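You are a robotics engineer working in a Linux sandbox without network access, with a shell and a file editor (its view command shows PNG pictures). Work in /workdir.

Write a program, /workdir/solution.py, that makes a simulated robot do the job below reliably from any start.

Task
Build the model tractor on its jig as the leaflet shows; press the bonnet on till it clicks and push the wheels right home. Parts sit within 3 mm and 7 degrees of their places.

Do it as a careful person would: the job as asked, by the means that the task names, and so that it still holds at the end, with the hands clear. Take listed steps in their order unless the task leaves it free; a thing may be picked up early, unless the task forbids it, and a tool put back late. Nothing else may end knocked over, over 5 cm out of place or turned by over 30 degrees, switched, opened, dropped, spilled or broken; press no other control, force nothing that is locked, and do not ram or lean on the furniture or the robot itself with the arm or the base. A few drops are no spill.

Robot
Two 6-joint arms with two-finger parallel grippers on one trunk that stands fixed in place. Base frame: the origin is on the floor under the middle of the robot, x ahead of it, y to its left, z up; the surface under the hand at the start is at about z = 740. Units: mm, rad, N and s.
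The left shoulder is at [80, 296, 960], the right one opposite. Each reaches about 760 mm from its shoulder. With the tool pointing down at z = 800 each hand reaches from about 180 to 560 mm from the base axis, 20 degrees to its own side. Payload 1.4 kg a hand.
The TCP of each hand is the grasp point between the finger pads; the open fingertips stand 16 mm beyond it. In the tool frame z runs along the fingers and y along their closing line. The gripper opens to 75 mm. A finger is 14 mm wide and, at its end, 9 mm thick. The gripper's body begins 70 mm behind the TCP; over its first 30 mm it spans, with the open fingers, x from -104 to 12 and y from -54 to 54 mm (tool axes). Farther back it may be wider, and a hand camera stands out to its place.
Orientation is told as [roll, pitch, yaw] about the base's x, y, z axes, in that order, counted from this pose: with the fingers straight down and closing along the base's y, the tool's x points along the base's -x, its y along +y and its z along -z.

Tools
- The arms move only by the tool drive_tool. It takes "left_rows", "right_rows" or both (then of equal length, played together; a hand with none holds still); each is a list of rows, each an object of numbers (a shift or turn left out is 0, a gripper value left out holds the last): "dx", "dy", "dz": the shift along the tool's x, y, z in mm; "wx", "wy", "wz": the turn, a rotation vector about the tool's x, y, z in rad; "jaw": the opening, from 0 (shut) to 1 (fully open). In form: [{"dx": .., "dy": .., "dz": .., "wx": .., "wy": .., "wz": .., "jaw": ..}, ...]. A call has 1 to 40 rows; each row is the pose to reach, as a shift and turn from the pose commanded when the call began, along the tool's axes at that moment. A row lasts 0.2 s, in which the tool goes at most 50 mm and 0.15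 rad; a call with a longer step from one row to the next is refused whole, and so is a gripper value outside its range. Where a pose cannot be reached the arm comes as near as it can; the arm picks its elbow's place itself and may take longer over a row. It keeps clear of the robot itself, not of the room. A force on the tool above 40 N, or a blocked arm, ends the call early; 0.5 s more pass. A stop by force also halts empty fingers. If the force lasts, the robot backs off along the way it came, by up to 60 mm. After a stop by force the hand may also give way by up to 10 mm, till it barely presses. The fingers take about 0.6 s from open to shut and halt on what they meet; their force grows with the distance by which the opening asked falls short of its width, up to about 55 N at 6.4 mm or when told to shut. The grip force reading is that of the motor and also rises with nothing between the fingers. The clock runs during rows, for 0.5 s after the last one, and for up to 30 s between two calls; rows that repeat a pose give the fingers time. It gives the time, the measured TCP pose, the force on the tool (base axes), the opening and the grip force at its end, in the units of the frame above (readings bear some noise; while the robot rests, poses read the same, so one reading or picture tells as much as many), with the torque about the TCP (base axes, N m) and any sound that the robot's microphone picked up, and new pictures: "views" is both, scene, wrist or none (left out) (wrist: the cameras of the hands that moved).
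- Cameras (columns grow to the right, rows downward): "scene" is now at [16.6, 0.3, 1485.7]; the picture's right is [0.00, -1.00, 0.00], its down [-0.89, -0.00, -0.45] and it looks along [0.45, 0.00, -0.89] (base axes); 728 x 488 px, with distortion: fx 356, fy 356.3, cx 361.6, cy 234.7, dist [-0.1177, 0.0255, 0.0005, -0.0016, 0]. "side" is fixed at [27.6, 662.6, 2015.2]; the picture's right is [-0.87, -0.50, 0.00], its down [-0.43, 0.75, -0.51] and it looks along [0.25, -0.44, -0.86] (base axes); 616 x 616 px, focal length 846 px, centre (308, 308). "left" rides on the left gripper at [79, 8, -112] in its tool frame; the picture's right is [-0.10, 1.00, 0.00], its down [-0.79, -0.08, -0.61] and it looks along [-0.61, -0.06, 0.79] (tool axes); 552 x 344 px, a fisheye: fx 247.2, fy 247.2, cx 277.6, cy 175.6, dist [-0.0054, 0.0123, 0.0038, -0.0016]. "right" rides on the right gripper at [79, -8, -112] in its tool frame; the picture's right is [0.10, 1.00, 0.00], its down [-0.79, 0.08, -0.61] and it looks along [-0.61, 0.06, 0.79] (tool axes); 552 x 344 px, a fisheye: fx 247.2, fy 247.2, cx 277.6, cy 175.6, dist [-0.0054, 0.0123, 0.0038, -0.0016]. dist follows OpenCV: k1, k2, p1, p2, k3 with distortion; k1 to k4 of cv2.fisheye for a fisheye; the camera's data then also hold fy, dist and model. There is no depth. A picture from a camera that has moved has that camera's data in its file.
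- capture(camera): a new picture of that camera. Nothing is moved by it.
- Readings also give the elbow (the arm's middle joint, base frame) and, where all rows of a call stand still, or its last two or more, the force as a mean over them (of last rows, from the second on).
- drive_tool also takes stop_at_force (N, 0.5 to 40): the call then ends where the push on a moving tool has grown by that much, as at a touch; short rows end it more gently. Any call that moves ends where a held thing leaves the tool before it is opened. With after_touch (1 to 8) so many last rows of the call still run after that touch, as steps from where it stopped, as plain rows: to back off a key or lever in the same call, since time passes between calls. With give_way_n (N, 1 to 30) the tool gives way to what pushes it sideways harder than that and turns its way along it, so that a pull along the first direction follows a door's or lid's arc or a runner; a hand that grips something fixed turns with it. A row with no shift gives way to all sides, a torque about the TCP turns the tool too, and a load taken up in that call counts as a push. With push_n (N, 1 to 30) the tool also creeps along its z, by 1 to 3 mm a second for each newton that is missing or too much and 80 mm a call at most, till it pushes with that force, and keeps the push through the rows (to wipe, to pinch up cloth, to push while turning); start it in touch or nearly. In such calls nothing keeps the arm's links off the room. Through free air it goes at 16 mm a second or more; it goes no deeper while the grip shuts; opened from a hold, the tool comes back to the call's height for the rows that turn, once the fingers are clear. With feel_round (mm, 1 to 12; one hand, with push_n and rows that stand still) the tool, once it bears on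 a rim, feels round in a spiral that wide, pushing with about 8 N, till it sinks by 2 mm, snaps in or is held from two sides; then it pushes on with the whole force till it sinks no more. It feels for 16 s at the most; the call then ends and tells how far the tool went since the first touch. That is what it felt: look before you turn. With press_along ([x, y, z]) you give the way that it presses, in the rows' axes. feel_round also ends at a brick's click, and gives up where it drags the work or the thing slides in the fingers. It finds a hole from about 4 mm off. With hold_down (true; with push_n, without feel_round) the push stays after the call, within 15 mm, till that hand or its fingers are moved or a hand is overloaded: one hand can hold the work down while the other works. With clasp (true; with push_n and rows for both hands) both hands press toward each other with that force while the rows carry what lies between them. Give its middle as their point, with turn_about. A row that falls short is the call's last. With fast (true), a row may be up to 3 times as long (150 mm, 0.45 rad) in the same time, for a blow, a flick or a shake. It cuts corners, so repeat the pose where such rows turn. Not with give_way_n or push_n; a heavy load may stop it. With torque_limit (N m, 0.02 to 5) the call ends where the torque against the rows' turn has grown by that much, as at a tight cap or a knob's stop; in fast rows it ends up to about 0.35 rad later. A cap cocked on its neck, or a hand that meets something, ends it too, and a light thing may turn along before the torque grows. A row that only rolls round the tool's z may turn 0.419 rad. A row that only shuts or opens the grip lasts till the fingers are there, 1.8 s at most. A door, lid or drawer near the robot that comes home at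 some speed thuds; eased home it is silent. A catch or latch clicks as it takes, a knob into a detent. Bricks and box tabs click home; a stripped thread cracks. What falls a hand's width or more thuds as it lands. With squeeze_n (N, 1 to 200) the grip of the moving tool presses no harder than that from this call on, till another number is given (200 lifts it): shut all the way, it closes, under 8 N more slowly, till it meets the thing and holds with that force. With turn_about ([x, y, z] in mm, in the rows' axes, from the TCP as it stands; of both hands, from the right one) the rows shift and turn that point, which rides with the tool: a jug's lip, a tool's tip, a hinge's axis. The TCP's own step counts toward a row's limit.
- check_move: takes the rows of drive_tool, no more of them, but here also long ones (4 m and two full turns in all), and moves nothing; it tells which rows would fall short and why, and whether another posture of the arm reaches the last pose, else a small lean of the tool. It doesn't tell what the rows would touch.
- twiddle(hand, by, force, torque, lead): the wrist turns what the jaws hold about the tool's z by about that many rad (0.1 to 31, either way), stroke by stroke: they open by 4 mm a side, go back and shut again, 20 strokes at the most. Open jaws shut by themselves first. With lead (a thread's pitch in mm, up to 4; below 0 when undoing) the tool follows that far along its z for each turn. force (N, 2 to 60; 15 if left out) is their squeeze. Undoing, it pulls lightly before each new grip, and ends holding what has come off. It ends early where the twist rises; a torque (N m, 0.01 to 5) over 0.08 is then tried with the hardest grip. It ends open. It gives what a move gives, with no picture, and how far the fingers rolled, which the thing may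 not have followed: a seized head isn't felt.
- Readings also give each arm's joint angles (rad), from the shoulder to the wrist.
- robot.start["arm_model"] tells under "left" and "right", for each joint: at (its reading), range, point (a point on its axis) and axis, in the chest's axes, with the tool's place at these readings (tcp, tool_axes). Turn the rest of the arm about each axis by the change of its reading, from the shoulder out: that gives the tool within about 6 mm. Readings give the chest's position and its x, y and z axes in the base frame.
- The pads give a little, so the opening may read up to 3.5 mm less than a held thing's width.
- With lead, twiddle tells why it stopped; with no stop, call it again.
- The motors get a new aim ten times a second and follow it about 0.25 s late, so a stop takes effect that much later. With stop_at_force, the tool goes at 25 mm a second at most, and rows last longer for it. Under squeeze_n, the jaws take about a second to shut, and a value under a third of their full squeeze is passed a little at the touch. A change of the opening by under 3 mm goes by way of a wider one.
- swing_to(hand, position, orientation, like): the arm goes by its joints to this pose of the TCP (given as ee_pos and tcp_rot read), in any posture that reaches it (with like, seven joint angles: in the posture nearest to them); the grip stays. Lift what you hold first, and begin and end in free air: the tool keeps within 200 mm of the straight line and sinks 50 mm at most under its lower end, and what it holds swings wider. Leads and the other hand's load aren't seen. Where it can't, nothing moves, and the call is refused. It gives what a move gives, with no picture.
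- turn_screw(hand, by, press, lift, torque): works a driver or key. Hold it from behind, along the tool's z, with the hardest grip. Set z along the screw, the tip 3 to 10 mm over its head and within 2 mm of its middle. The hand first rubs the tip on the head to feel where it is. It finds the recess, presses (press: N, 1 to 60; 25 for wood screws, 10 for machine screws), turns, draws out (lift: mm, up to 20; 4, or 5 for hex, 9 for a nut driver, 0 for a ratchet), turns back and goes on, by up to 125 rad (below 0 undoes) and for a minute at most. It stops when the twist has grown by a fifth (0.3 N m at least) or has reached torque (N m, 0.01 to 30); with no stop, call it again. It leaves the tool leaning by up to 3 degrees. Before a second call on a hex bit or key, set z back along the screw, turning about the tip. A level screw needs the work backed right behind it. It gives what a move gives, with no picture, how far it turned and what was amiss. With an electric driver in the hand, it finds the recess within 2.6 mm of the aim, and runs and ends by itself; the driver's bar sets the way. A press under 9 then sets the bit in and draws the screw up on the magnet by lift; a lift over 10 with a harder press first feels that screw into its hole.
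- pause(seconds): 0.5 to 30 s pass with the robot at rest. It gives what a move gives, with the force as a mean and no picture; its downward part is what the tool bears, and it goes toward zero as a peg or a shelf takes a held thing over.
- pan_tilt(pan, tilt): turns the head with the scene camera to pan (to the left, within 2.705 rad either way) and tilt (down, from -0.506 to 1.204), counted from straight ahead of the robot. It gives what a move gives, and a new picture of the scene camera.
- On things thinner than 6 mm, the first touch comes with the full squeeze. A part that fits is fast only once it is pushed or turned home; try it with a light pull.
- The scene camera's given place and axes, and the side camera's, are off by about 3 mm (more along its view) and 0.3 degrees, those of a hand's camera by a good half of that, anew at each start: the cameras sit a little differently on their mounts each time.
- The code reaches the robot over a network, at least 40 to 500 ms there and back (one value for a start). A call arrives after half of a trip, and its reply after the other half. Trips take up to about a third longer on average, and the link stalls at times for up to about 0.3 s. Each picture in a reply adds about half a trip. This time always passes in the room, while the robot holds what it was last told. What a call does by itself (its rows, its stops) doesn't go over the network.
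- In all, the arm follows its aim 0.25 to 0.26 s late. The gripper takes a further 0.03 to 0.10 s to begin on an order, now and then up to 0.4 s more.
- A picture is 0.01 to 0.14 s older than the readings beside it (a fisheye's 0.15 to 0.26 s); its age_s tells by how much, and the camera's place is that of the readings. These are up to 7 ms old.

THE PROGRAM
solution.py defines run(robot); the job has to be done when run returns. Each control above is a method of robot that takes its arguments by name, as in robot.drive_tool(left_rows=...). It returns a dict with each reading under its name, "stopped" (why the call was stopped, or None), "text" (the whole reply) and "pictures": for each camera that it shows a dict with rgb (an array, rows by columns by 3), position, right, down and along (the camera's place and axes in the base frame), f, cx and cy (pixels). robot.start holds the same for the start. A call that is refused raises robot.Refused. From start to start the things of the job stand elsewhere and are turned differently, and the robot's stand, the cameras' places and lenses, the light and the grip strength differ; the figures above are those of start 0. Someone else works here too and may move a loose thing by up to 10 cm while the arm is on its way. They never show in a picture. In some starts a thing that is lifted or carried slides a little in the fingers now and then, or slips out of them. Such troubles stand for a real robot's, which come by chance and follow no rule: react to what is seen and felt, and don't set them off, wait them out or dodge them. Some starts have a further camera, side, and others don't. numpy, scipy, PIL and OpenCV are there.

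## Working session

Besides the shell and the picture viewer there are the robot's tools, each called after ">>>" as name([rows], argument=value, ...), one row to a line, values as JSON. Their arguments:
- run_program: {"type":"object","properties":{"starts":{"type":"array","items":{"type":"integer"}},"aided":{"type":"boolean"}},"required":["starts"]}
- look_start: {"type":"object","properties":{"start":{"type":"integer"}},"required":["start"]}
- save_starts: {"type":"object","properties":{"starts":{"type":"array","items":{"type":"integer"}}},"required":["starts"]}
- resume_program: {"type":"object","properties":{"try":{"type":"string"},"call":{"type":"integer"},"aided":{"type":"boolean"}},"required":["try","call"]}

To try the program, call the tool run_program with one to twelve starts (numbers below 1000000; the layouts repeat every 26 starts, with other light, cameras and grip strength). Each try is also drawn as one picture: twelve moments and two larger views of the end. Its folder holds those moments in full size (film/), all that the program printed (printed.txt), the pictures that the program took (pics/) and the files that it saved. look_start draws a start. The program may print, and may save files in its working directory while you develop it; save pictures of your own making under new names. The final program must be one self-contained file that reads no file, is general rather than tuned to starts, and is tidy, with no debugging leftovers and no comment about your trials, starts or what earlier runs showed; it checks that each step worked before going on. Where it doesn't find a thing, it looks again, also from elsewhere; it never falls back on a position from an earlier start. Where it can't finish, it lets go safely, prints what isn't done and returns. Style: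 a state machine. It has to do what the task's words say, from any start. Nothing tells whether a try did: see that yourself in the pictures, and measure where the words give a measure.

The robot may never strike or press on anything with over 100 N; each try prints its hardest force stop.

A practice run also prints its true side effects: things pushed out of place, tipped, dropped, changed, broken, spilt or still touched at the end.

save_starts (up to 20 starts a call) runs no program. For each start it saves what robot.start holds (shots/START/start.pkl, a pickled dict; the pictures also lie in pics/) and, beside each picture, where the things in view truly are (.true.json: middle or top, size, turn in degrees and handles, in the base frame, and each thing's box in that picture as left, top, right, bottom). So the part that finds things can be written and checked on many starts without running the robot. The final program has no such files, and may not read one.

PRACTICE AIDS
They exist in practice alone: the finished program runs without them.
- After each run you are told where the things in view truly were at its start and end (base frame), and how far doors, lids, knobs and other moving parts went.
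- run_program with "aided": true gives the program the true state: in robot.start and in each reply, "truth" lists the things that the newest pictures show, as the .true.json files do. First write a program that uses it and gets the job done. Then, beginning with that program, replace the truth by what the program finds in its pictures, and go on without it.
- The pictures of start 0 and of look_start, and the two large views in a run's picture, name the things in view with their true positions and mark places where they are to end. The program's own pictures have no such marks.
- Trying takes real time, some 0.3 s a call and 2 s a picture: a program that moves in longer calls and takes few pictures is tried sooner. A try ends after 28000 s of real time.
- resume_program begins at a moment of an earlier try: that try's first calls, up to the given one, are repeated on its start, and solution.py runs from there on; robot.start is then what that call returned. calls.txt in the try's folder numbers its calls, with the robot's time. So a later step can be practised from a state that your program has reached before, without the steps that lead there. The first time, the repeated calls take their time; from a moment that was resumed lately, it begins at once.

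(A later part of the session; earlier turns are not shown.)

```bash
cd /workdir; cat src/90_*; cat src/80_*; cat src/85_*
```

```text
# ----------------------------------------------------------------------------------------------
# The job as a state machine: each state does one step, checks it, and names the state to follow
# ----------------------------------------------------------------------------------------------
SETBACKS_PER_STEP, REPAIRS_PER_PART = 10, 3


class Job:
    def __init__(self, robot):
        self.cell = Cell(robot)
        self.survey, self.hands = Survey(self.cell), Hands(self.cell)
        self.todo, self.repairs, self.setbacks = list(SLOTS), [], 0
        self.ready = self.clearing = False
        self.part = self.step = self.fitting = None

    def advance(self, state):
        try:
            return getattr(self, state)()
        except (Setback, self.cell.robot.Refused) as trouble:
            print(f'{state}: {trouble}')
            self.setbacks += 1
            return 'recover' if self.setbacks <= SETBACKS_PER_STEP else 'give_up'

    def settle(self):
        """The arms have done what they were at."""
        for arm in self.cell.arms:
            arm.aim = arm.retreat = None

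    def reopen(self, thing):
        """Puts a fitted part back at the head of the list, unless it was seen to often enough."""
        if self.repairs.count(thing.slot.name) >= REPAIRS_PER_PART:
            return False
        self.repairs.append(thing.slot.name)
        self.todo, self.part, thing.slot = [thing.slot, *self.todo], thing, None
        return True

    def set_up(self):
        cell, survey = self.cell, self.survey
        for arm in cell.arms:
            cell.follow(arm, [arm.home], 32)
        survey.find_board()
        survey.take_stock()
        for arm in cell.arms:
            survey.calibrate(arm)
        survey.find_chassis()
        self.ready = True
        return 'choose'

    def choose(self):
        cell, self.clearing = self.cell, False
        bonnet = cell.thing('bonnet')
        if bonnet.slot and not cell.latched and self.reopen(bonnet):
            return 'grip_again'
        if not self.todo:
            return 'inspect'
        self.survey.take_stock()
        parts = [thing for thing in cell.loose() if thing.kind == self.todo[0].kind]
        found = [thing for thing in parts if thing.place is not None]
        if not found:
            self.survey.search(parts[0])
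            return 'choose'
        self.part = min(found, key=lambda thing: len(found) > 1 and Plan(cell, thing, self.todo[0]).price)
        return 'plan' if self.part.examined else 'examine'

    def examine(self):
        self.survey.examine(self.part)
        return 'plan'

    def plan(self):
        cell, part = self.cell, self.part
        self.settle()
        if self.clearing:
            self.step = easiest_rest(cell, part) if part.hand else easiest_take(cell, part, EZ * LIFT)
        else:
            self.step = Plan(cell, part, self.todo[0]).step
        if self.step:
            return self.step.kind
        if self.clearing:
            return 'give_up'
        self.setbacks += 1
        return 'make_room' if self.setbacks <= SETBACKS_PER_STEP else 'give_up'

    def make_room(self):
        """No grasp will do: the part, or a neighbour in its way, is set down elsewhere; or the part is nudged."""
        cell, part = self.cell, self.part
        self.clearing = True
        if part.hand:
            return 'plan'
        neighbours = [thing for thing in cell.loose() if thing is not part and thing.place is not None]
        for thing in sorted(neighbours, key=lambda thing: size(thing.middle - part.middle))[:4]:
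            place, thing.place = thing.place, None
            helps, thing.place = Plan(cell, part, self.todo[0]).step, place
            if helps:
                self.part = thing
                return 'plan' if thing.examined else 'examine'
        if part.kind not in HOLDERS:
            self.step = easiest_take(cell, part, EZ * LIFT) or easiest_nudge(cell, part)
            if self.step:
                return self.step.kind
        part.examined = False
        raise Setback(f'no grasp takes the {part.kind} to its place')

    def nudge(self):
        self.hands.nudge(self.part, self.step)
        self.clearing = False
        return 'examine'

    def take(self):
        self.hands.take(self.part, self.step)
        return 'plan'

    def hand_over(self):
        self.hands.hand_over(self.part, self.step)
        return 'plan'

    def put_down(self):
        self.hands.put_down(self.part, self.step.place)
        self.survey.examine(self.part)
        return 'choose' if self.clearing else 'plan'

    def insert(self):
        self.fitting = Fitting(self.hands, self.part, self.todo[0], self.step.place)
        self.fitting.approach()
        return 'enter'

    def enter(self):
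        self.fitting.enter()
        return 'push_home'

    def push_home(self):
        self.fitting.push_home()
        return 'release'

    def release(self):
        self.hands.let_go(self.part)
        if self.survey.seating(self.part, self.todo[0], self.fitting.look()) == 'home':
            return 'tick_off'
        return 'check'

    def check(self):
        """A closer look at a part that may or may not be in its slot."""
        part, slot = self.part, self.todo[0]
        pts = cube(self.cell.slot_pose(slot)[0][:3, 3], 15)
        views = self.survey.look_over(pts, ((0.3, -0.7, -0.7), (0.3, 0.7, -0.7)))
        verdict = self.survey.seating(part, slot, views)
        if verdict == 'away':
            part.forget()
            raise Setback(f'the {part.kind} is not in its slot')
        return 'tick_off' if verdict == 'home' or self.repairs.count(slot.name) >= REPAIRS_PER_PART else 'grip_again'

    def grip_again(self):
        cell, part, slot = self.cell, self.part, self.todo[0]
        print(f'the {part.kind} is not right home')
        self.repairs.append(slot.name)
        step = easiest_take(cell, part, cell.slot_pose(slot)[1])
        if step is None:
            return 'tick_off'
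        self.hands.grip(part, step)
        self.fitting = Fitting(self.hands, part, slot, cell.nearest_seat(slot, part.pose))
        return 'push_home'

    def tick_off(self):
        self.settle()
        self.part.slot, self.part, self.setbacks = self.todo.pop(0), None, 0
        return 'choose'

    def inspect(self):
        """Looks the whole tractor over, and sees again to a part that has come out of place."""
        views = self.survey.look_over(cube((0, 0, 30), 70), ((0.7, 0, -0.7), (0, -0.7, -0.7), (0, 0.7, -0.7)))
        amiss = [thing for thing in self.cell.things[1:] if thing.slot and not thing.slot.covered
                 and (self.survey.seating(thing, thing.slot, views) != 'home' or thing.slot.clicks > self.cell.latched)]
        if any(self.reopen(thing) for thing in amiss):
            return 'check'
        self.todo = [thing.slot for thing in amiss]
        return 'finish'

    def recover(self):
        cell, part = self.cell, self.part
        for arm in cell.arms:
            self.hands.withdraw(arm)
        if not self.ready:
            return 'set_up'
        cell.place_base(cell.chassis, pose())
        if part and part.hand:
            self.clearing |= not self.hands.finds_grip(part)
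            cell.park(*cell.arms)
            cell.look_from_head()
            return 'plan'
        if part and part.place is not None and not part.examined:
            slot = self.todo[0]
            if apart(part.place, cell.slot_pose(slot)[0])[0] < slot.depth + 25:
                return 'check'
            if part.overview is None:
                part.forget()
        return 'choose'

    def give_up(self):
        """Sets down what is held, where it can."""
        for arm in self.cell.arms:
            with suppress(Setback, self.cell.robot.Refused):
                self.hands.withdraw(arm)
                held = self.cell.held_by(arm)
                step = held and easiest_rest(self.cell, held)
                if step:
                    self.hands.put_down(held, step.place)
        return 'finish'

    def finish(self):
        with suppress(Setback, self.cell.robot.Refused):
            self.cell.park(*self.cell.arms)
        print('not done: ' + '; '.join(slot.name for slot in self.todo) if self.todo else 'the tractor is built')


def run(robot):
    job, state = Job(robot), 'set_up'
    while state:
        state = job.advance(state)
# ----------------------------------------------------------------------------------------------
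# What the hands do with a part
# ----------------------------------------------------------------------------------------------
def held_leeway(arm, shift):
    """A held part can only slide and turn between the pads."""
    R = np.kron(np.eye(2), arm.tool[:3, :3])
    return R @ leeway((shift, 0.5, shift), (0.4, 1.5 * shift, 0.4)) @ R.T


class Hands:
    def __init__(self, cell):
        self.cell = cell

    def reach(self, arm, tool, way_out, length, within=2.0):
        """Brings the tool to a pose in free air."""
        stroke, aim = self.cell.stroke(arm, tool, way_out, length), tool
        for attempt in range(3):
            self.cell.strike(stroke, aim)
            miss = gap(arm.tool, tool)
            note('  reach', miss[:3], np.degrees(miss[3:]))
            if attempt == 0 and size(miss[:3]) < 3 * within:
                arm.learn_lags(stroke.ways)
            if size(miss[:3]) < within:
                return
            aim = nudged(aim, miss * min(1, 3 * within / size(miss[:3])))
        if size(miss[:3]) > 2 * within:
            raise Setback(f'the {arm.side} hand does not get to its place')

    def grasp(self, arm, thing, step, doubt):
        """Closes a hand on a part, after a last look at it; gives the part's pose in the tool's frame."""
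        cell, grasp, width = self.cell, step.grasp, step.width
        arm.aim = thing.pose @ grasp @ step.lean
        cell.travel(arm, arm.links_for(backed(arm.aim))[0], step.opening)
        fit = fit_edges(thing.shape, thing.pose, [cell.look(arm)], cell.bodies(thing), doubt)
        note('  refit', show(fit.pose, thing.pose), '%.2f %.0f' % (fit.share, fit.length), cell.robot.file)
        if fit.share < FAIR_SHARE and fit.length > 12:
            thing.examined = False
            raise Setback(f'the {thing.kind} is not where it was')
        tool = fit.pose @ grasp @ step.lean
        thing.place, thing.examined = fit.pose, False
        arm.retreat = SimpleNamespace(tool=backed(tool), opening=step.opening)
        self.reach(arm, tool, -tool[:3, 2], BACK_OFF)
        cell.set_jaws(arm, 0, squeeze_for(thing.kind, width))
        note('  width %.1f of %.1f' % (arm.opening, width), show(arm.tool, tool))
        if not width - 4.5 < arm.opening < width + 2:
            raise Setback(f'the {arm.side} hand has not got the {thing.kind} as meant')
        meant = inv(arm.tool) @ tool
        return nudged(meant, np.r_[0, -meant[1, 3], 0, np.cross(meant[:3, 1], EY)]) @ inv(grasp)

    def grip(self, thing, step):
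        self.cell.park(self.cell.other(step.arm))
        thing.place = step.place
        thing.hold(step.arm, self.grasp(step.arm, thing, step, leeway(0.7, 1)), step.width)

    def take(self, thing, step):
        cell, arm = self.cell, step.arm
        self.grip(thing, step)
        arm.retreat.tool = shifted(arm.tool, EZ * LIFT)
        cell.slide(arm, arm.retreat.tool)
        self.check_grip(thing)

    def hand_over(self, thing, step):
        cell, giver, taker = self.cell, step.arm, self.cell.other(step.arm)
        cell.park(taker)
        giver.aim = step.tool
        cell.travel(giver, giver.links_for(step.tool)[0])
        self.check_grip(thing)
        grip = self.grasp(taker, thing, step, leeway(2.5, 1))
        opening = open_for(thing.width)
        thing.hold(taker, grip, step.width)
        taker.retreat = None
        cell.set_jaws(giver, opening)
        cell.slide(giver, backed(giver.tool, 45))
        self.check_grip(thing)

    def put_down(self, thing, place):
        cell, arm = self.cell, thing.hand
        cell.park(cell.other(arm))
        arm.aim = place @ inv(thing.grip)
        cell.travel(arm, arm.links_for(shifted(arm.aim, EZ * LIFT))[0])
        self.check_grip(thing)
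        tool = place @ inv(thing.grip)
        cell.press(arm, tool, thing.middle, -1.0 * EZ)
        note('  down', show(arm.tool, tool))
        self.let_go(thing)

    def nudge(self, thing, step):
        cell, arm = self.cell, step.arm
        cell.park(cell.other(arm))
        arm.aim = step.tool
        cell.travel(arm, arm.links_for(shifted(step.tool, DESCENT * EZ))[0], 0)
        cell.look(arm)
        arm.retreat = SimpleNamespace(tool=arm.tool, opening=0)
        self.reach(arm, step.tool, EZ, DESCENT, 3.0)
        thing.place, thing.examined, thing.overview = step.place, False, None
        cell.slide(arm, shifted(step.tool, step.shift), 4)
        cell.slide(arm, shifted(step.tool, step.shift - 10 * unit(step.shift) + DESCENT * EZ))

    def let_go(self, thing):
        """Opens the fingers and draws them back, so wide and along such a line as leaves them the most room."""
        cell, arm = self.cell, thing.hand
        cell.ease(arm)
        thing.place, thing.hand = thing.pose, None
        spares, slants = np.array(list(product((3.5, SPARE_TO_LEAVE, 13, 19, 26), (0, -0.35, 0.35, -0.8, 0.8)))).T
        openings, steps = open_for(thing.width, spares), np.linspace(0, BACK_OFF, 8)
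        tools = arm.tool @ pose(unit(np.outer(slants, EX) - EZ)[:, None] * steps[:, None])
        links, margin = arm.links_for(tools)
        room = cell.clearance(arm, links.reshape(-1, 6), cell.obstacles(arm), False, np.repeat(openings, len(steps)))
        room = np.minimum(room.reshape(margin.shape), arm.trunk_room(links[:, -1], openings)[:, None] + 3 + BACK_OFF - steps)
        best = np.argmin(np.exp(-room / 3).sum(1) + 0.1 * np.abs(slants) + 10 * (margin.min(1) < 0.02))
        note('  leaves', spares[best], slants[best], room[best])
        arm.retreat = SimpleNamespace(tool=tools[best, -1], opening=openings[best])
        self.draw_back(arm)

    def draw_back(self, arm):
        retreat, arm.retreat = arm.retreat, None
        if not self.cell.held_by(arm):
            self.cell.set_jaws(arm, retreat.opening)
        self.cell.slide(arm, retreat.tool)

    def withdraw(self, arm):
        """After a setback: takes a hand back into free air, and notes the pose that let it down."""
        held = self.cell.held_by(arm)
        if held and arm.opening < held.width - 6:
            held.drop()
        if arm.aim is not None:
            arm.letdowns.append(arm.aim)
            arm.aim = None
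        if arm.retreat:
            self.draw_back(arm)

    def measure_grip(self, thing, views, wide):
        """Finds how a held part lies between the fingers; gives the share of its edges that were found."""
        arm, others = thing.hand, self.cell.bodies(thing)
        prior = held_leeway(arm, 0.5 if not wide else 1.3 if len(views) == 1 else 2.0)
        last = arm.tool @ nudged(thing.first_grip, gap(thing.first_grip, thing.grip) * (1, 0.6, 1, 0.6, 1, 0.6))
        down = unit(np.cross(arm.tool[:3, 1], np.cross(-EZ + 0.05 * arm.tool[:3, 2], arm.tool[:3, 1])))
        guesses = [last]
        if wide:
            guesses += [*shifted(last, np.outer((3.5, 7), down)), arm.tool @ thing.first_grip]
        fits = [fit_edges(thing.shape, guess, views, others, prior) for guess in guesses]
        fit = max(fits, key=lambda fit: fit.share - size(gap(thing.pose, fit.pose)[:3]) / 150)
        if wide:
            note('  grip', show(fit.pose, thing.pose), np.array([f.share for f in fits]) * 100, '%.0f' % fit.length, self.cell.robot.file)
        if fit.share >= FAIR_SHARE:
            thing.grip = inv(arm.tool) @ fit.pose
        return fit.share if fit.length > 12 else FAIR_SHARE

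    def finds_grip(self, thing):
        """Looks for a held part that may have turned and slid far between the pads."""
        arm, others = thing.hand, self.cell.bodies(thing)
        views, pads = [self.cell.look(arm)], arm.tool @ pose(9 * EZ)
        if self.measure_grip(thing, views, True) > FAIR_SHARE + 0.1:
            return True
        guesses = [pads @ spin(axis, angle) @ inv(pads) @ thing.pose
                   for axis, angles in ((EY, range(-30, 31, 10)), (EX, (-8, 8)), (EZ, (-8, 8))) for angle in angles]
        fit = max((fit_edges(thing.shape, guess, views, others, leeway(3, 4)) for guess in guesses), key=lambda fit: fit.share)
        note('  finds', show(fit.pose, thing.pose), '%.2f %.0f' % (fit.share, fit.length), self.cell.robot.file)
        if fit.share > FAIR_SHARE + 0.08:
            thing.hold(arm, inv(arm.tool) @ fit.pose, thing.width)
        return fit.share > FAIR_SHARE + 0.08

    def check_grip(self, thing):
        if self.measure_grip(thing, [self.cell.look(thing.hand)], True) < FAIR_SHARE:
            raise Setback(f'the {thing.kind} is not in the hand as it should be')
# ----------------------------------------------------------------------------------------------
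# Fitting a held part into its slot: short strokes, each aimed by what both hands' cameras show
# ----------------------------------------------------------------------------------------------
class Search:
    """Odds for where a hole truly lies, across the way in, from where the pictures put it."""

    STEP = 0.15

    def __init__(self, way_out):
        first = unit(np.cross(way_out, EY))
        a, b = np.mgrid[-22:23, -22:23] * self.STEP
        self.places = a[..., None] * first + b[..., None] * np.cross(way_out, first)
        self.odds = (1 + (a * a + b * b) / 0.6) ** -2.2

    def missed_at(self, place):
        self.odds *= 0.15 + 0.85 / (1 + np.exp(np.minimum((0.7 - size(self.places - place)) / 0.12, 50)))

    @property
    def best(self):
        return self.places.reshape(-1, 3)[ndimage.gaussian_filter(self.odds, 0.65 / self.STEP, mode='constant').argmax()]


class Fitting:
    def __init__(self, hands, thing, slot, seat):
        self.hands, self.cell, self.thing, self.slot = hands, hands.cell, thing, slot
        self.arm, self.eyes = thing.hand, [thing.hand]
        self.turn, self.goal = inv(self.cell.slot_pose(slot)[0]) @ seat, seat
        reachable = [hover for hover in HOVERS if self.arm.links_for(self.tool_at(slot.depth + hover))[1] > 0.06]
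        self.hover = max(reachable, default=min(HOVERS))

    @property
    def way_out(self):
        return self.cell.slot_pose(self.slot)[1]

    @property
    def seat(self):
        """The chosen one of the poses, all alike, in which the part sits in its slot."""
        return self.cell.slot_pose(self.slot)[0] @ self.turn

    def nose(self, T):
        return apply(T, -self.slot.nose * self.way_out @ self.seat[:3, :3])

    def offset(self):
        """How far the part's nose is from home: along the way out, and across it."""
        off = self.nose(self.thing.pose) - self.nose(self.seat)
        return off @ self.way_out, off - self.way_out * (off @ self.way_out)

    def entered(self):
        height, aside = self.offset()
        return height < self.slot.depth - 2.2 and size(aside) < 3

    def tool_at(self, height, aside=0.0):
        return shifted(self.goal, self.way_out * height + aside) @ inv(self.thing.grip)

    @property
    def given_way(self):
        """Whether the chassis leans under the push; it will right itself, so the goal stays."""
        return apart(self.seat, self.goal)[1] > 2.5

    def look(self):
        """New views from the hands, and from them the pose of what the part goes onto."""
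        views = [self.cell.look(arm) for arm in self.eyes]
        self.base_share = self.cell.follow_base(self.cell.thing(self.slot.on), views)
        return views

    def watch(self, arriving=False):
        views = self.look()
        if self.base_share < FAIR_SHARE - 0.07:
            raise Setback(f'the {self.slot.on} is not where it was')
        if arriving or not self.given_way:
            self.goal = self.seat
        share = self.hands.measure_grip(self.thing, views, arriving)
        if share < FAIR_SHARE and not arriving:
            share = self.hands.measure_grip(self.thing, views, True)
        if share < FAIR_SHARE:
            raise Setback(f'the {self.thing.kind} is not in the hand as it should be')
        return share

    def post_observer(self):
        """Puts the other hand where it sees the part's leading side from a new direction, if it can."""
        cell, arm, thing, way_out, tool = self.cell, self.arm, self.thing, self.way_out, self.tool_at(0)
        skin = apply(shifted(self.seat, way_out * (self.slot.depth + 3)), thing.shape.skin)
        leading = skin[np.argsort(skin @ way_out)[:len(skin) // 2]]
        own = unit(leading.mean(0) - apply(arm.tool, arm.mount[:3, 3]))
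        swept = [body for T in (tool, backed(tool)) for body in arm.bodies(arm.links_for(T)[0])]
        with suppress(Setback):
            self.eyes = [arm, cell.go_to_see([cell.other(arm)], leading[::len(leading) // 25], cell.bodies(thing),
                                             lambda d: 2 * np.abs(d @ own) + 1.5 * (d @ way_out) ** 2, 150, 330, swept)]

    def approach(self):
        cell, arm = self.cell, self.arm
        cell.park(cell.other(arm))
        arm.aim = self.tool_at(0)
        cell.travel(arm, arm.links_for(self.tool_at(self.slot.depth + self.hover))[0])
        self.post_observer()
        self.watch(arriving=True)

    def enter(self):
        """Brings the part's nose into the mouth of its slot."""
        cell, arm, depth, way_out = self.cell, self.arm, self.slot.depth, self.way_out
        arm.retreat = SimpleNamespace(tool=arm.tool, opening=open_for(self.thing.width))
        stroke, search = cell.stroke(arm, self.tool_at(depth + 5), way_out, self.hover - 5, 8.5), Search(way_out)
        cell.strike(stroke, stroke.goal)
        arm.learn_lags(stroke.ways)
        share = self.watch()
        bias = gap(stroke.goal, arm.tool)
        note('  hover', off(self.thing.pose, self.seat), '%.2f' % share, 'bias', bias[:3], np.degrees(bias[3:]), 'base %.2f' % self.base_share, show(cell.chassis.pose), len(self.eyes))
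        for strokes in range(2, 12):
            aim = nudged(self.tool_at(depth - 3.5, search.best), -bias)
            cell.strike(stroke, aim)
            share = self.watch()
            height, aside = self.offset()
            note('  peck', search.best, '%.1f' % (height - depth), aside, off(self.thing.pose, self.seat), '%.2f %.2f' % (share, self.base_share), cell.robot.file)
            if size(aside) > 9 or height > depth + 12:
                break
            if self.entered():
                return
            miss = gap(aim, arm.tool)[:3] - bias[:3]
            bias[:3] += (miss - way_out * (miss @ way_out)) / min(strokes, 3)
            if size(aside - search.best) < 1.7 and not self.given_way:
                cell.wiggle(arm, shifted(arm.tool, -5.5 * way_out + (search.best - aside) / 2), way_out)
                share = self.watch()
                note('  wiggle %.1f' % (self.offset()[0] - depth), self.offset()[1], '%.2f %.2f' % (share, self.base_share), show(cell.chassis.pose))
                if self.entered():
                    return
            search.missed_at(aside)
        raise Setback(f'the {self.thing.kind} does not go in')

    def push_home(self):
        cell, slot = self.cell, self.slot
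        for force in slot.force * np.array([1, 1.6, 2.2]):
            reply = cell.press(self.arm, self.tool_at(0), self.nose(self.thing.pose), -self.way_out * force)
            share = self.watch()
            note('  pressed %.0f' % force, off(self.thing.pose, self.seat), '%.2f' % share, reply[self.arm.side + '_force'], 'base', show(cell.chassis.pose), cell.robot.file)
            height, aside = self.offset()
            if size(aside) > 3.5:
                raise Setback(f'the {self.thing.kind} has missed its slot')
            if height < 0.8 and (cell.latched or not slot.clicks):
                return
```

```bash
cd /workdir; cat src/70_*
```

```text
# ----------------------------------------------------------------------------------------------
# Grasps, and the order of grasps that takes a part from where it is to its slot
# ----------------------------------------------------------------------------------------------
def roof_pinch(degrees, x, line, width, price):
    """A pinch on a mudguard's roof, at some angle from its top."""
    R = spin(EX, degrees)[:3, :3]
    return R @ (x, 0, 48.4 if line is EZ else 45) - 9 * EZ, R @ line, width, price


# Where the pads may meet a part: the point between them, the closing line, the width, and a price.
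PINCHES = {
    'engine': [((0, 0, 18), EX, 21.8, 0), ((0, 10, 18), EX, 21.8, 0.3), ((0, 0, 14), EY, 47.6, 0.2),
               ((0, 0, 15.1), EZ, 30.2, 0.4)],
    'radiator': [((0, 0, 29), EX, 23.8, 0), ((0, 0, 31), EY, 11.7, 0.2), ((0, 0, 20), EX, 23.8, 0.2),
                 ((0, 0, 9), EY, 11.7, 0.4)],
    'bonnet': [((0, y, 11), EX, 36.2, abs(y) / 50) for y in (0, -18, 18)],
    'exhaust': [((0, 0, 27), EX, 11.6, 0), ((0, 0, 17), EX, 11.6, 0.4)],
    'seat': [((0, -7, 23), EX, 27.1, 0), ((0, -11.5, 31), EY, 4.8, 0.8), ((0, -1, 19), EY, 25.4, 1.0),
             ((0, -11.5, 32), EX, 26.6, 0.8), ((0, 0, 7), EX, 13.7, 0.3), ((0, 0, 7), EY, 13.7, 0.3)],
    'steering wheel': [((0, 0, 9.7), swung(EZ, deg(a), EX), 33.8, 0) for a in (0, 15, 30, 45)],
    'mudguard': [((7.4, 0, 28), EY, 63.8, 0.5), ((12, 0, 28), EY, 63.8, 0.8), ((0, 0, 10), EX, 3.6, 0.3)]
    + [roof_pinch(a, 7.4, EX, 18.4, 0.2 + abs(a) / 60) for a in (0, -25, 25)]
    + [roof_pinch(a, 11, EZ, 3.0, 0.4) for a in range(-33, 34, 11)],
    'front wheel': [((0, 0, 0), EY, 47.0, 0), ((0, 0, 16), EX, 11.9, 0.2)],
    'rear wheel': [((0, 0, 32), EX, 20.5, 0), ((0, 0, 35.5), EX, 20.5, 0.5), ((0, 0, 37.5), EX, 20.5, 1.0)],
}
BACK_OFF, DESCENT = 42.0, 45.0
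LIFT, HOVERS = 25.0, (21.0, 17.0, 13.0)
SPARE_TO_TAKE, SPARE_TO_LEAVE, SPARED_IF_TIGHT = 14.0, 8.0, 7.0
REGRASP_PRICE = 3.0
LEANS = pose(9 * EZ) @ spin(EX, np.array([0, -9, 9, -18, 18])) @ pose(-9 * EZ)


def open_for(width, spare=SPARE_TO_TAKE):
    return np.minimum(width + spare, FULL_OPENING)


@lru_cache
def grasps(kind):
    """Tool poses in the part's frame that hold it, with their widths and prices."""
    rows = []
    for point, line, width, price in PINCHES[kind]:
        for angle, y in product(range(0, 360, 5), (line, -line)):
            fingers = swung(line, deg(angle), unit(np.cross(line, EY if abs(line[0]) > 0.99 else EX)))
            depth, extra = (11, 0.4) if angle % 10 else (6, 0)
            rows.append((pose(point - depth * fingers, np.stack([np.cross(y, fingers), y, fingers], 1)), width, price + extra))
    tools, widths, prices = map(np.array, zip(*rows))
    part = Obstacles([(SHAPES[kind], pose())])
    good = np.ones(len(tools), bool)
    for back, opening, room in ((0, widths + 1, -1.2), (2, open_for(widths), 2.5), (BACK_OFF, 0, 3)):
        good &= part.distance(hand_bodies(backed(tools, back), opening), 6.0) > room
    return SimpleNamespace(tools=tools[good], widths=widths[good], prices=prices[good])


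def backed(tools, distance=BACK_OFF):
    return tools @ pose(-distance * EZ)


def squeeze_for(kind, width):
    """Squeezed hard across its thin rim, a part may shoot out of the fingers."""
    return 20 if kind in ('mudguard', 'steering wheel') and width > 30 else 200


def shortfall(value, good, least, stretch=1e-9):
    """A price that grows to 1 as a value falls from good to least, and steeply for a last stretch below that."""
    price = (np.maximum(good - value, 0) / (good - least)) ** 2 + 4 * np.maximum(least - value, 0) / stretch
    return np.where(value < least - stretch, np.inf, price)


class Choices:
    """What each grasp costs an arm with a part at some sites, for each turn that leaves the part as it is
    and each lean of the hand that the closing fingers would even out.

    The prices begin as lower bounds; the room round the hand is checked only at sites that are asked about."""

    def __init__(self, cell, arm, thing, sites, some, way_out, spare, overshoot, leans):
        self.cell, self.arm, self.obstacles = cell, arm, Obstacles(cell.bodies(thing))
        self.way_out, self.way_on = way_out, -overshoot * unit(way_out)
        turns = symmetries(thing.kind)
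        self.places, self.leans = sites[:, None] @ np.tile(turns, (len(leans), 1, 1)), np.repeat(leans, len(turns), 0)
        self.some, self.openings = some, open_for(some.widths, np.array([[spare], [spare - SPARED_IF_TIGHT]]))
        self.prices = np.full(self.places.shape[:2] + some.widths.shape, np.inf)
        self.tight = np.zeros(self.prices.shape, np.int8)
        which = np.nonzero(self.places[:, :, 2, :3] @ some.tools[:, :3, 2].T < 0.2)
        tools = self.tools(*which)
        near = arm.chain.ik(cell.board @ tools)[1] > 0
        which, tools = tuple(index[near] for index in which), tools[near]
        if len(tools):
            ground = ground_distance(corners(hand_bodies(tools, self.openings[0, which[2]], FINGER, PALM))).min(-1)
            uneven = np.abs(self.leans[which[1], 1, 2]) * (some.widths[which[2]] + 15)
            self.prices[which] = (shortfall(ground, 3.0, -0.5, 1.5) + 3 * shortfall(-uneven, 0, -9) ** 0.5
                                  + 0.8 * np.maximum(tools[:, 2, 2] + 0.7, 0) + arm.dislike(tools))
        self.exact, self.least = np.isinf(self.prices), self.prices.min(1)

    def tools(self, site, turns, grasp):
        return self.places[site, turns] @ self.some.tools[grasp] @ self.leans[turns]

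    def step(self, kind, site, grasp):
        best = self.prices[site, :, grasp].argmin()
        return SimpleNamespace(kind=kind, arm=self.arm, place=self.places[site, best], lean=self.leans[best],
                               grasp=self.some.tools[grasp], width=self.some.widths[grasp],
                               opening=self.openings[self.tight[site, best, grasp], grasp])

    def crowding(self, tools, openings, grace, stretch):
        """A price for the nearness of other things to the hand, as it comes and goes."""
        prices = np.zeros(len(tools))
        for passed in (tools, backed(tools, BACK_OFF / 2), backed(tools), shifted(tools, self.way_out)):
            good = np.isfinite(prices)
            room = self.obstacles.distance(hand_bodies(passed[good], openings[good]), 9.0)
            prices[good] += shortfall(room + grace[good], 9.0, 0.5, stretch) / 2
        return prices

    def check(self, site):
        """Makes the least prices at a site exact; tells whether any was not."""
        prices, exact = self.prices[site], self.exact[site]
        for rounds in count():
            which = np.nonzero(~exact[prices.argmin(0), np.arange(prices.shape[1])])[0]
            if len(which) == 0:
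                self.least[site] = prices.min(0)
                return rounds > 0
            turns = prices[:, which].argmin(0)
            tools, openings = self.tools(site, turns, which), self.openings[0, which]
            ends = np.stack([tools, backed(tools), shifted(tools, self.way_out), shifted(tools, self.way_on)])
            links, margin = self.arm.links_for(ends, 1)
            bulk = corners(self.arm.limbs(links[:3], ends[:3]) + [(PALM_HULL, ends[:3])])
            whole = np.concatenate([bulk, corners(hand_bodies(ends[:3], openings)[:2])], -2)
            grace = 1.5 * np.isinf(self.some.prices[which])
            extra = shortfall(margin.min(0) + grace / 75, 0.2, 0.05, 0.025)
            extra += shortfall(ground_distance(bulk).min((0, 2)) + grace, 15, 5, 4)
            extra += shortfall(furniture_distance(whole).min((0, 2)) + grace, 25, 1, 2)
            extra += shortfall(self.arm.trunk_room(links[[1, 2]], openings).min(0) + 2 * grace, 30, 6, 3)
            crowding = np.full(len(which), np.inf)
            for tight, stretch in enumerate((0.1, 2.3)):
                rest = np.isfinite(extra) & np.isinf(crowding)
                crowding[rest] = 2.5 * tight + self.crowding(tools[rest], self.openings[tight, which[rest]], grace[rest], stretch)
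                self.tight[site, turns[rest], which[rest]] = tight
            prices[turns, which] += extra + crowding
            exact[turns, which] = True


class Meetings:
    """What it costs to pass a part in the air from each grasp of one arm to each grasp of the other."""

    def __init__(self, cell, giver, thing, some):
        self.cell, self.giver, self.taker, self.some = cell, giver, cell.other(giver), some
        turns = symmetries(thing.kind)
        self.turns = turns[::max(1, len(turns) // 16)]
        self.onward = (self.turns[:, None] @ some.tools).reshape(-1, 4, 4)
        facing = (some.tools[:, :3, 2] @ self.onward[:, :3, 2].T).astype(np.float32)
        self.prices = REGRASP_PRICE + shortfall(-facing, 0.0, -0.5).astype(np.float32)
        self.exact, self.spots = np.isinf(self.prices), {}

    @cached_property
    def held_out(self):
        """Tool poses (base frame) in which the giver can hold a part out between the arms."""
        draw, n = self.cell.random.uniform, 4000
        tools = pose(np.stack([draw(300, 430, n), draw(-90, 90, n), draw(930, 1030, n)], 1),
                     Rotation.random(n, random_state=1).as_matrix())
        tools = tools[(self.giver.chain.ik(tools)[1] > 0.25) & (tools[:, 2, 2] < 0.2)][:250]
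        return tools[self.prices_for(self.giver, tools) < 1]

    def prices_for(self, arm, tools):
        margin = np.minimum(*(arm.chain.ik(T)[1] for T in (tools, backed(tools, 50))))
        prices = shortfall(margin, 0.3, 0.1) + 0.5 * np.maximum(tools[..., 2, 2] + 0.5, 0)
        good = np.isfinite(prices)
        if good.any():
            tools = inv(self.cell.board) @ tools[good]
            pts = corners([(PALM_HULL, tools), (PALM_HULL, backed(tools, 50))])
            room = np.minimum(furniture_distance(pts), trunk_distance(apply(self.cell.board, pts)) - 20)
            prices[good] += shortfall(room.min(-1), 40, 20) + shortfall(pts[..., 2].min(-1), 150, 125) + arm.dislike(tools)
        return prices

    def check(self, gives, takes):
        """Makes the prices of these pairs of grasps exact."""
        widths = self.some.widths
        for give in np.unique(gives):
            some = takes[gives == give]
            tools, openings = inv(self.some.tools[give]) @ self.onward[some], open_for(widths[some % len(widths)])
            extra = np.zeros(len(some))
            for opening, ours, theirs in ((widths[give], 0, 0), (widths[give], 0, 15), (open_for(widths[give]), 0, 0),
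                                          (open_for(widths[give]), 15, 0)):
                good, hand = np.isfinite(extra), Obstacles(hand_bodies(backed(pose(), ours), opening))
                near = hand.distance(hand_bodies(backed(tools[good], theirs), openings[good]), 10.0)
                extra[good] += shortfall(near, 10.0, 4.0) / 3
            for i in np.nonzero(np.isfinite(extra))[0]:
                prices = self.prices_for(self.taker, self.held_out @ tools[i])
                extra[i] += prices.min()
                self.spots[give, some[i]] = inv(self.cell.board) @ self.held_out[prices.argmin()]
            self.prices[give, some] += extra
            self.exact[give, some] = True


def resting_sites(cell, thing, least_steadiness):
    """Poses in which a part can be set down at free spots of the mat, and a price for each."""
    shape, spots = thing.shape, np.mgrid[-85:110:15, -265:270:15, 15:16].reshape(3, -1).T.astype(float)
    room = np.min([other.outside(apply(inv(T), spots)) for other, T in cell.bodies(thing)], 0)
    room = np.minimum(room - shape.radius, 60) * (beyond_mat(spots) < -shape.radius - 3)
    spots = [spots[np.argmax(room - size(spots[:, :2] - wish) / 6)] for wish in ((-40, 210), (-80, 0), (20, -150))]
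    sites, prices = zip(*[(pose(spot) @ T @ pose(R=R) @ pose(-shape.middle), 10 / steadiness) for spot in spots
                          for steadiness, R in rests(thing.kind) if steadiness > least_steadiness for T in turns_about(EZ, 8)])
    return set_down(shape, np.array(sites)), np.array(prices)


def grasp_held(thing):
    return SimpleNamespace(tools=inv(thing.grip)[None], widths=np.array([thing.width]), prices=np.array([np.inf]))


def easiest_take(cell, thing, way_out):
    """The step that gets a part into a hand most easily, or None."""
    some, options = grasps(thing.kind), []
    for arm in cell.arms:
        choices = Choices(cell, arm, thing, thing.place[None], some, way_out, SPARE_TO_TAKE, 3, LEANS[:1])
        choices.check(0)
        prices = choices.least[0] + some.prices
        options.append((prices.min(), choices.step('take', 0, prices.argmin())))
    price, step = min(options, key=lambda option: option[0])
    return step if np.isfinite(price) else None


def easiest_rest(cell, thing):
    """The step that sets a held part down most easily, or None."""
    sites, prices = resting_sites(cell, thing, 3)
    choices = Choices(cell, thing.hand, thing, sites, grasp_held(thing), EZ * LIFT, SPARE_TO_TAKE, 3, LEANS[:1])
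    for site in range(len(sites)):
        choices.check(site)
    prices = prices + choices.least[:, 0]
    return choices.step('put_down', prices.argmin(), 0) if np.isfinite(prices.min()) else None


def pushed(shape, T, point, way, length):
    """The poses that a lying part passes as a fingertip pushes a point of it along a level way."""
    poses = [T]
    for _ in range(int(length / 5)):
        lever = (point - apply(poses[-1], shape.middle)) * (1, 1, 0)
        angle = np.degrees(np.cross(lever, 5 * way)[2] / (lever @ lever + (0.6 * shape.radius) ** 2))
        poses.append(pose(point + 5 * way) @ spin(EZ, angle) @ pose(-point) @ poses[-1])
        point = point + 5 * way
    return np.array(poses)


def free_pushes(cell, thing):
    """Pushes, at random, that leave a part clear of all else and on the same level."""
    shape, obstacles, pushes = thing.shape, Obstacles(cell.bodies(thing)), []
    skin = apply(thing.place, shape.skin)
    skin = skin[skin[:, 2] < skin[:, 2].min() + 14]
    for angle, share, length in cell.random.uniform((0, 0.1, 15), (2 * np.pi, 0.9, 65), (120, 3)):
        way, across = swung(EZ, angle, EX), skin @ swung(EZ, angle, EY)
        point = skin[np.argmin(skin @ way + 3 * np.abs(across - across.min() - share * np.ptp(across)))]
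        poses = pushed(shape, thing.place, point, way, length)
        room, pts = obstacles.distance([(shape, poses)]), apply(poses[-1], shape.corners)
        if (room.min() > min(room[0] - 0.5, 4) and np.ptp(set_down(shape, poses)[:, 2, 3]) < 2
                and apart(poses[0], poses[-1])[1] < 50 and furniture_distance(pts).min() > 0 and pts[:, 0].min() > TABLE_FRONT + 30):
            pushes.append(SimpleNamespace(kind='nudge', start=point - 16 * way, shift=way * (length + 8), place=poses[-1]))
    return pushes[:40]


def easiest_nudge(cell, thing):
    """The push with shut fingers that brings a part to where it is most easily taken, else nearer; or None."""
    pushes, some = free_pushes(cell, thing), grasps(thing.kind)
    sites = np.array([thing.place] + [push.place for push in pushes])
    prices = 30 + apply(sites, thing.shape.middle)[:, 0] / 10
    for arm in cell.arms:
        choices = Choices(cell, arm, thing, sites, some, EZ * LIFT, SPARE_TO_TAKE, 3, LEANS[:1])
        for site in range(len(sites)):
            choices.check(site)
        prices = np.minimum(prices, (choices.least + some.prices).min(1))
    options = []
    for price, push in sorted(zip(prices[1:], pushes), key=lambda pair: pair[0]):
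        ground = TABLE_Z * (beyond_mat(push.start) > 8)
        for arm in cell.arms:
            tools = pose(push.start) @ cell.tool_turns(arm, push.start, 500) @ pose(-14 * EZ)
            tools = shifted(tools, np.outer(ground + 3 - corners(hand_bodies(tools, 0)[:2])[..., 2].min(-1), EZ))
            tools = tools[arm.chain.ik(cell.board @ tools)[1] > 0.03][:120]
            extra = np.zeros(len(tools))
            for shift, left_out in ((0, None), (DESCENT * EZ / 2, None), (DESCENT * EZ, None), (push.shift / 2, thing), (push.shift, thing)):
                good = np.isfinite(extra)
                if good.any():
                    links, margin = arm.links_for(shifted(tools[good], shift), 1)
                    room = cell.clearance(arm, links, cell.obstacles(arm, left_out=left_out), False, 0)
                    extra[good] += (shortfall(margin, 0.2, 0.04) + shortfall(np.minimum(room, arm.trunk_room(links, 0)), 4, 1)) / 3
            if np.isfinite(extra).any():
                options.append((price + extra.min(), SimpleNamespace(arm=arm, tool=tools[extra.argmin()], **vars(push))))
        if len(options) > 3:
            break
    note('  nudges', len(pushes), np.sort(prices[1:])[:6], [round(float(option[0]), 1) for option in options])
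    return min(options, key=lambda option: option[0])[1] if options else None


class Plan:
    """The cheapest way for a part into a slot, by at most two changes of grasp; step is what to do first."""

    def __init__(self, cell, thing, slot):
        self.cell, self.thing, self.some = cell, thing, grasps(thing.kind)
        if thing.hand:
            self.some = SimpleNamespace(**{key: np.concatenate([held, getattr(self.some, key)])
                                           for key, held in vars(grasp_held(thing)).items()})
        place, way_out = cell.slot_pose(slot)
        self.fits = self.choices(place[None], way_out * (slot.depth + min(HOVERS)), SPARE_TO_LEAVE, 8)
        self.entry = np.full((2, len(self.some.tools)), np.inf)
        if thing.hand:
            self.entry[cell.arms.index(thing.hand), 0] = 0
        else:
            self.picks = self.choices(thing.place[None], leans=LEANS[:1] if thing.kind in HOLDERS else LEANS)
            for a, choices in enumerate(self.picks):
                choices.check(0)
                self.entry[a] = choices.least[0] + self.some.prices
        for choices in self.fits:
            choices.check(0)
        self.price, self.step = self.solve(0)
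        for _ in range(300 if self.price > REGRASP_PRICE + 0.5 and np.isfinite(self.entry).any() else 0):
            solved = self.solve(2)
            if solved:
                self.price, self.step = solved
                break

    def choices(self, sites, way_out=EZ * LIFT, spare=SPARE_TO_TAKE, overshoot=8.0, leans=LEANS[:1]):
        return [Choices(self.cell, arm, self.thing, sites, self.some, way_out, spare, overshoot, leans)
                for arm in self.cell.arms]

    @cached_property
    def meetings(self):
        return [Meetings(self.cell, arm, self.thing, self.some) for arm in self.cell.arms]

    @cached_property
    def stations(self):
        """The choices at free spots of the mat, with the part set down in each way; and each such site's price."""
        if self.thing.kind in HOLDERS:
            return self.choices(pose(1000 * EZ)[None]), np.array([np.inf])
        sites, prices = resting_sites(self.cell, self.thing, 9)
        return self.choices(sites), prices + REGRASP_PRICE

    def solve(self, changes):
        """The price and the first step; None if a lower bound on the way had to be made exact."""
        arms, some = self.cell.arms, self.some
        values, options = [np.array([choices.least[0] for choices in self.fits])], []
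        for _ in range(changes):
            (stations, site_prices), onward = self.stations, values[-1] + some.prices
            from_site = site_prices + np.min([(stations[a].least + onward[a]).min(1) for a in (0, 1)], 0)
            by_site = [choices.least + from_site[:, None] for choices in stations]
            by_hand = [meetings.prices + np.tile(onward[1 - a], len(meetings.turns)).astype(np.float32)
                       for a, meetings in enumerate(self.meetings)]
            options.append((by_site, by_hand))
            values.append(np.array([np.minimum.reduce([values[0][a], by_site[a].min(0), by_hand[a].min(1)]) for a in (0, 1)]))
        entry, price, steps = self.entry, (self.entry + values[-1]).min(), []
        while np.isfinite(price):
            a, g = np.unravel_index((entry + values[-1]).argmin(), entry.shape)
            if not steps and not self.thing.hand:
                steps.append(self.picks[a].step('take', 0, g))
            if values[0][a, g] <= values.pop()[a, g] if len(values) > 1 else True:
                steps.append(self.fits[a].step('insert', 0, g))
                note('  plan %.1f' % price, *[f'{step.kind}/{step.arm.side}' for step in steps])
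                return price, steps[0]
            by_site, by_hand = options.pop()
            if by_site[a][:, g].min() <= by_hand[a][g].min():
                stations, site = self.stations[0], by_site[a][:, g].argmin()
                if any([choices.check(site) for choices in stations]):
                    return None
                steps.append(stations[a].step('put_down', site, g))
                entry = np.array([choices.least[site] + some.prices for choices in stations])
            else:
                meetings, taken = self.meetings[a], by_hand[a][g].argmin()
                if not meetings.exact[g, taken]:
                    totals = np.where(meetings.exact, np.inf, by_hand[a] + entry[a][:, None].astype(np.float32))
                    rows = np.argsort(totals.min(1))[:4]
                    best = np.argsort(totals[rows], 1)[:, :50]
                    finite = np.isfinite(np.take_along_axis(totals[rows], best, 1))
                    meetings.check(rows[np.nonzero(finite)[0]], best[finite])
                    return None
                width = some.widths[taken % len(some.widths)]
                steps.append(SimpleNamespace(kind='hand_over', arm=arms[a], tool=meetings.spots[g, taken], lean=pose(),
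                                             grasp=meetings.onward[taken], width=width, opening=open_for(width)))
                entry = np.full(entry.shape, np.inf)
                entry[1 - a, taken % len(some.widths)] = 0
        return np.inf, None
```

```bash
cd /workdir; cat dev/ed.py; grep -n "FIELD_RANGE" src/* | head; grep -n "route(" src/*; cat src/60_*
```

```text
def sub(p,*pairs):
    import glob
    p=glob.glob('/workdir/src/'+p+'*')[0] if '/' not in p else p
    s=open(p).read()
    for a,b in pairs:
        assert s.count(a)==1,(p,a,s.count(a)); s=s.replace(a,b)
    open(p,'w').write(s)
src/00_head.py:17:FIELD_RANGE = 22.0
src/40_shape.py:146:        origin = self.lo - FIELD_RANGE
src/40_shape.py:147:        count = np.ceil((self.hi - self.lo + 2 * FIELD_RANGE) / step).astype(int) + 1
src/55_world.py:63:    def distance(self, moving, limit=FIELD_RANGE, rough=False):
src/55_world.py:103:        far = FIELD_RANGE / self.SCALE
src/65_cell.py:105:            good = self.clearance(arm, links, obstacles, rough, opening) >= np.minimum((room + gone / 6).min(1), FIELD_RANGE - 2)
src/65_cell.py:98:    def route(self, arm, goal, opening=None):
src/65_cell.py:168:        way = way or self.route(arm, goal, opening) or self.route(arm, goal, opening) or self.route(arm, goal, opening)
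src/65_cell.py:222:            arm, way = next(((arm, way) for arm in arms for way in [self.route(arm, arm.home)] if way), (arms[0], None))
src/65_cell.py:305:            way = self.route(arm, links)
# ----------------------------------------------------------------------------------------------
# One arm. Its joints are soft and have friction and backlash, so a command has to lead the wanted
# angle by a lag that depends on the way that the joint goes. "Links" are angles past the backlash.
# ----------------------------------------------------------------------------------------------
FULL_OPENING = 75.0
LEVERS = np.array([450, 450, 380, 230, 200, 110])


class Setback(Exception):
    """A step could not be done as planned."""


def effort(change):
    """About how far (mm) the hand sweeps in a change of the joint angles."""
    return size(change * LEVERS)


class Arm:
    FRICTION = np.array([9.0, 21.0, 16.0, 17.0, 15.0, 15.0]) * 1e-3
    SAG = np.array([0.0, -3.0, -5.0, 1.0, 0.0, 0.0]) * 1e-3
    STIFFNESS = np.array([80.0, 80.0, 80.0, 15.0, 6.0, 5.0]) * 1e3

    def __init__(self, start, side):
        self.side, self.sign = side, 1 if side == 'left' else -1
        self.chain = Chain(start, side)
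        self.command = read_pose(start, side)
        self.mount = self.read_mount = inv(self.command) @ camera_pose(start['pictures'][side])
        self.lens = Lens(start['pictures'][side])
        self.home = self.chain.ik(spin(EZ, 16 * self.sign, (300, 370 * self.sign, 1110)) @ spin(EY, -30) @ pose(R=TOOL_DOWN))[0]
        self.calibration = Calibration(self.chain, self.mount, pose())
        self.q = self.chain.ik(self.command)[0]
        self.slack, self.trail, self.letdowns, self.aim, self.retreat = np.zeros(6), [self.home], [], None, None
        self.lags = np.array([self.SAG, self.SAG + self.FRICTION, self.SAG - self.FRICTION])
        self.opening, self.stopped_at = start[side + '_gripper_width'], None

    @property
    def links(self):
        return self.q - self.calibration.backlash * self.slack

    @property
    def tool(self):
        return self.tool_at(self.links)

    def tool_at(self, links):
        return self.calibration.camera(links, 0)[0] @ inv(self.mount)

    def limbs(self, links, tools):
        """Balls that stand for the forearm and the wrist behind true tool poses."""
        read, axes, points = self.chain.frames(links)
        elbow, wrist, motor = points[..., 2, :], points[..., 3, :], points[..., 4, :] + 22 * axes[..., 4, :]
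        return [(LIMB, tools @ inv(read) @ pose(p)) for p in [*np.linspace(elbow, wrist, 5), motor]]

    def bodies(self, links=None, opening=None, finger=FINGER_HULL, palm=PALM_HULL):
        links = self.links if links is None else links
        tools = self.tool_at(links)
        return self.limbs(links, tools) + hand_bodies(tools, self.opening if opening is None else opening, finger, palm)

    def trunk_room(self, links, opening=None):
        """How much nearer the arm may come to the trunk, both as it reads and as it truly is."""
        read = self.chain.fk(links)
        pts = outline_points(self.limbs(links, read)[2:] + hand_bodies(read, self.opening if opening is None else opening))
        true = apply(inv(self.calibration.from_base) @ self.tool_at(links) @ inv(read), pts)
        return np.minimum(trunk_distance(pts) - 10, trunk_distance(true) - 2).min(-1)

    def links_for(self, tools, rounds=3):
        """Link angles for true tool poses in the board frame, and their margins (rad)."""
        links, margin = self.chain.ik(inv(self.calibration.from_base) @ tools)
        links, margin, tools = links.reshape(-1, 6), np.reshape(margin, -1), np.asarray(tools)
        near = np.nonzero(margin > -0.15)[0]
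        for _ in range(rounds if len(near) else 0):
            error = self.chain.fk(links[near]) @ inv(self.tool_at(links[near]))
            links[near], margin[near] = self.chain.ik(error @ tools.reshape(-1, 4, 4)[near])
        return links.reshape(tools.shape[:-2] + (6,)), margin.reshape(tools.shape[:-2])

    def dislike(self, tools):
        """A price for tool poses like those at which a step has failed."""
        return sum(2.5 * np.exp(-(distance / 40) ** 2 - (angle / 25) ** 2)
                   for distance, angle in (apart(tools, tool) for tool in self.letdowns))

    def read(self, reply, passed=()):
        """Takes in a reading; passed holds the link angles that the arm was led through."""
        q = self.chain.ik(read_pose(reply, self.side))[0]
        self.opening = reply[self.side + '_gripper_width']
        if len(passed):
            steps = np.diff([self.links, *passed], axis=0)
            for step in steps * (np.abs(steps) > 1e-3):
                self.slack = np.clip(self.slack + step / 0.006, -1, 1)
        self.q = q

    def lead(self, ways):
        """By how much the command has to lead joints that go up (1), down (-1) or stay (0)."""
        return self.lags[ways, np.arange(6)]

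    def led(self, path):
        """Commands that lead the joints along a path of link angles."""
        ways = [np.zeros(6, int)]
        for step in np.diff([self.links, *path], axis=0):
            ways.append(np.where(np.abs(step) > 3e-4, np.sign(step), ways[-1]).astype(int))
        return path + self.lead(np.array(ways[1:]))

    def learn_lags(self, ways):
        lag = self.chain.ik(self.command)[0] - self.links
        self.lags[ways, np.arange(6)] += 0.6 * np.clip(lag - self.lead(ways), -0.02, 0.02)

    def bearing(self, point, force):
        """What the commands need on top for the tool to press with a force (N) at a point."""
        _, axes, points = self.chain.frames(self.links)
        to_base = inv(self.calibration.from_base)
        return np.cross(axes, apply(to_base, point) - points) @ (to_base[:3, :3] @ force) / self.STIFFNESS


class Stroke:
    """A short straight move after a run-up of every joint. It ends alike each time, despite their friction."""

    RUN_UP = np.array([16.0, 25.0, 25.0, 30.0, 30.0, 30.0]) * 1e-3

    def __init__(self, arm, goal, way_out, length, room):
        """The run-up is shortened, or a joint that hardly moves gets it from the other side, where room asks for it."""
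        line, margin = arm.links_for(shifted(goal, np.outer(np.linspace(length, 0, round(length / 5.3) + 1), way_out)))
        if margin.min() < 0.015:
            raise Setback(f'the {arm.side} hand is at the end of its reach')
        moves = line[-1] - line[0]
        options = np.array(list(product((1, 0.6, 0.3), *[(1, -1)[:1 + idle] for idle in np.abs(moves) * LEVERS < 2.5])))
        shares, flips = options[:, :1], options[:, 1:]
        ways = np.where(flips * moves > 0, 1, -1)
        starts = line[-1] - ways * np.maximum(shares * self.RUN_UP, flips * np.abs(moves))
        rooms = room(np.vstack([starts, line[0]]), np.vstack([starts - ways * arm.FRICTION, line[0]]))
        best = np.argmin(np.maximum(min(rooms[-1], 8) - rooms[:-1], 0) ** 2 / 12 + 2 * (1 - shares[:, 0]) + 0.3 * (flips < 0).sum(1))
        line = np.where(flips[best] > 0, line, line[-1])
        self.arm, self.goal, self.ways, self.start = arm, goal, ways[best], line[0]
        self.path = np.vstack([line[0] + np.outer((1, 1, 0.6, 0.2), starts[best] - line[0]), line, line[-1], line[-1]])
        self.lags = arm.lead(np.outer([-1, -1] + [1] * (len(self.path) - 2), self.ways))

    def rows(self, aim):
        """Link angles and commands, first for the way back to the start, then for the stroke to end at the aim."""
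        change = np.diff(self.arm.links_for(np.array([self.goal, aim]))[0], axis=0)
        links, start = self.arm.links, self.start + change[0]
        back = np.linspace(links, start, 2 + int(apart(*self.arm.chain.fk([links, start]))[0] / 6))[1:]
        return np.vstack([back, self.path + change]), np.vstack([self.arm.led(back), self.path + self.lags + change])


def paced(arm, path, step):
    """Link angles for rows along a path, at most step mm (or a matching turn) each, slowing at the end."""
    path = np.array([arm.links, *path])
    path = np.vstack([np.linspace(a, b, 1 + int(np.abs(a - b).max() / 0.05), endpoint=False)
                      for a, b in zip(path, path[1:])] + [path[-1]])
    tools = arm.chain.fk(path)
    distance, angle = apart(tools[:-1], tools[1:])
    gone = np.r_[0, np.cumsum(np.maximum(distance, 6 * angle) / step + 1e-9)]
    share = np.linspace(0, 1, int(1.3 * gone[-1]) + 3)[1:]
    share = 0.4 * share + 0.6 * share ** 2 * (3 - 2 * share)
    return np.stack([np.interp(share * gone[-1], gone, column) for column in path.T], 1)


def as_rows(start, poses):
    steps = inv(start) @ np.array(poses)
    return [dict(zip(('dx', 'dy', 'dz', 'wx', 'wy', 'wz'), map(float, row)))
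            for row in np.hstack([steps[:, :3, 3], turn_of(steps)])]


def within_row_limits(start, poses):
    out = []
    for T in poses:
        d = gap(start, T)
        count = int(max(size(d[:3]) / 46, size(d[3:]) / 0.14)) + 1
        out += [nudged(start, d * (i + 1) / count) for i in range(count)]
        start = T
    return out
```

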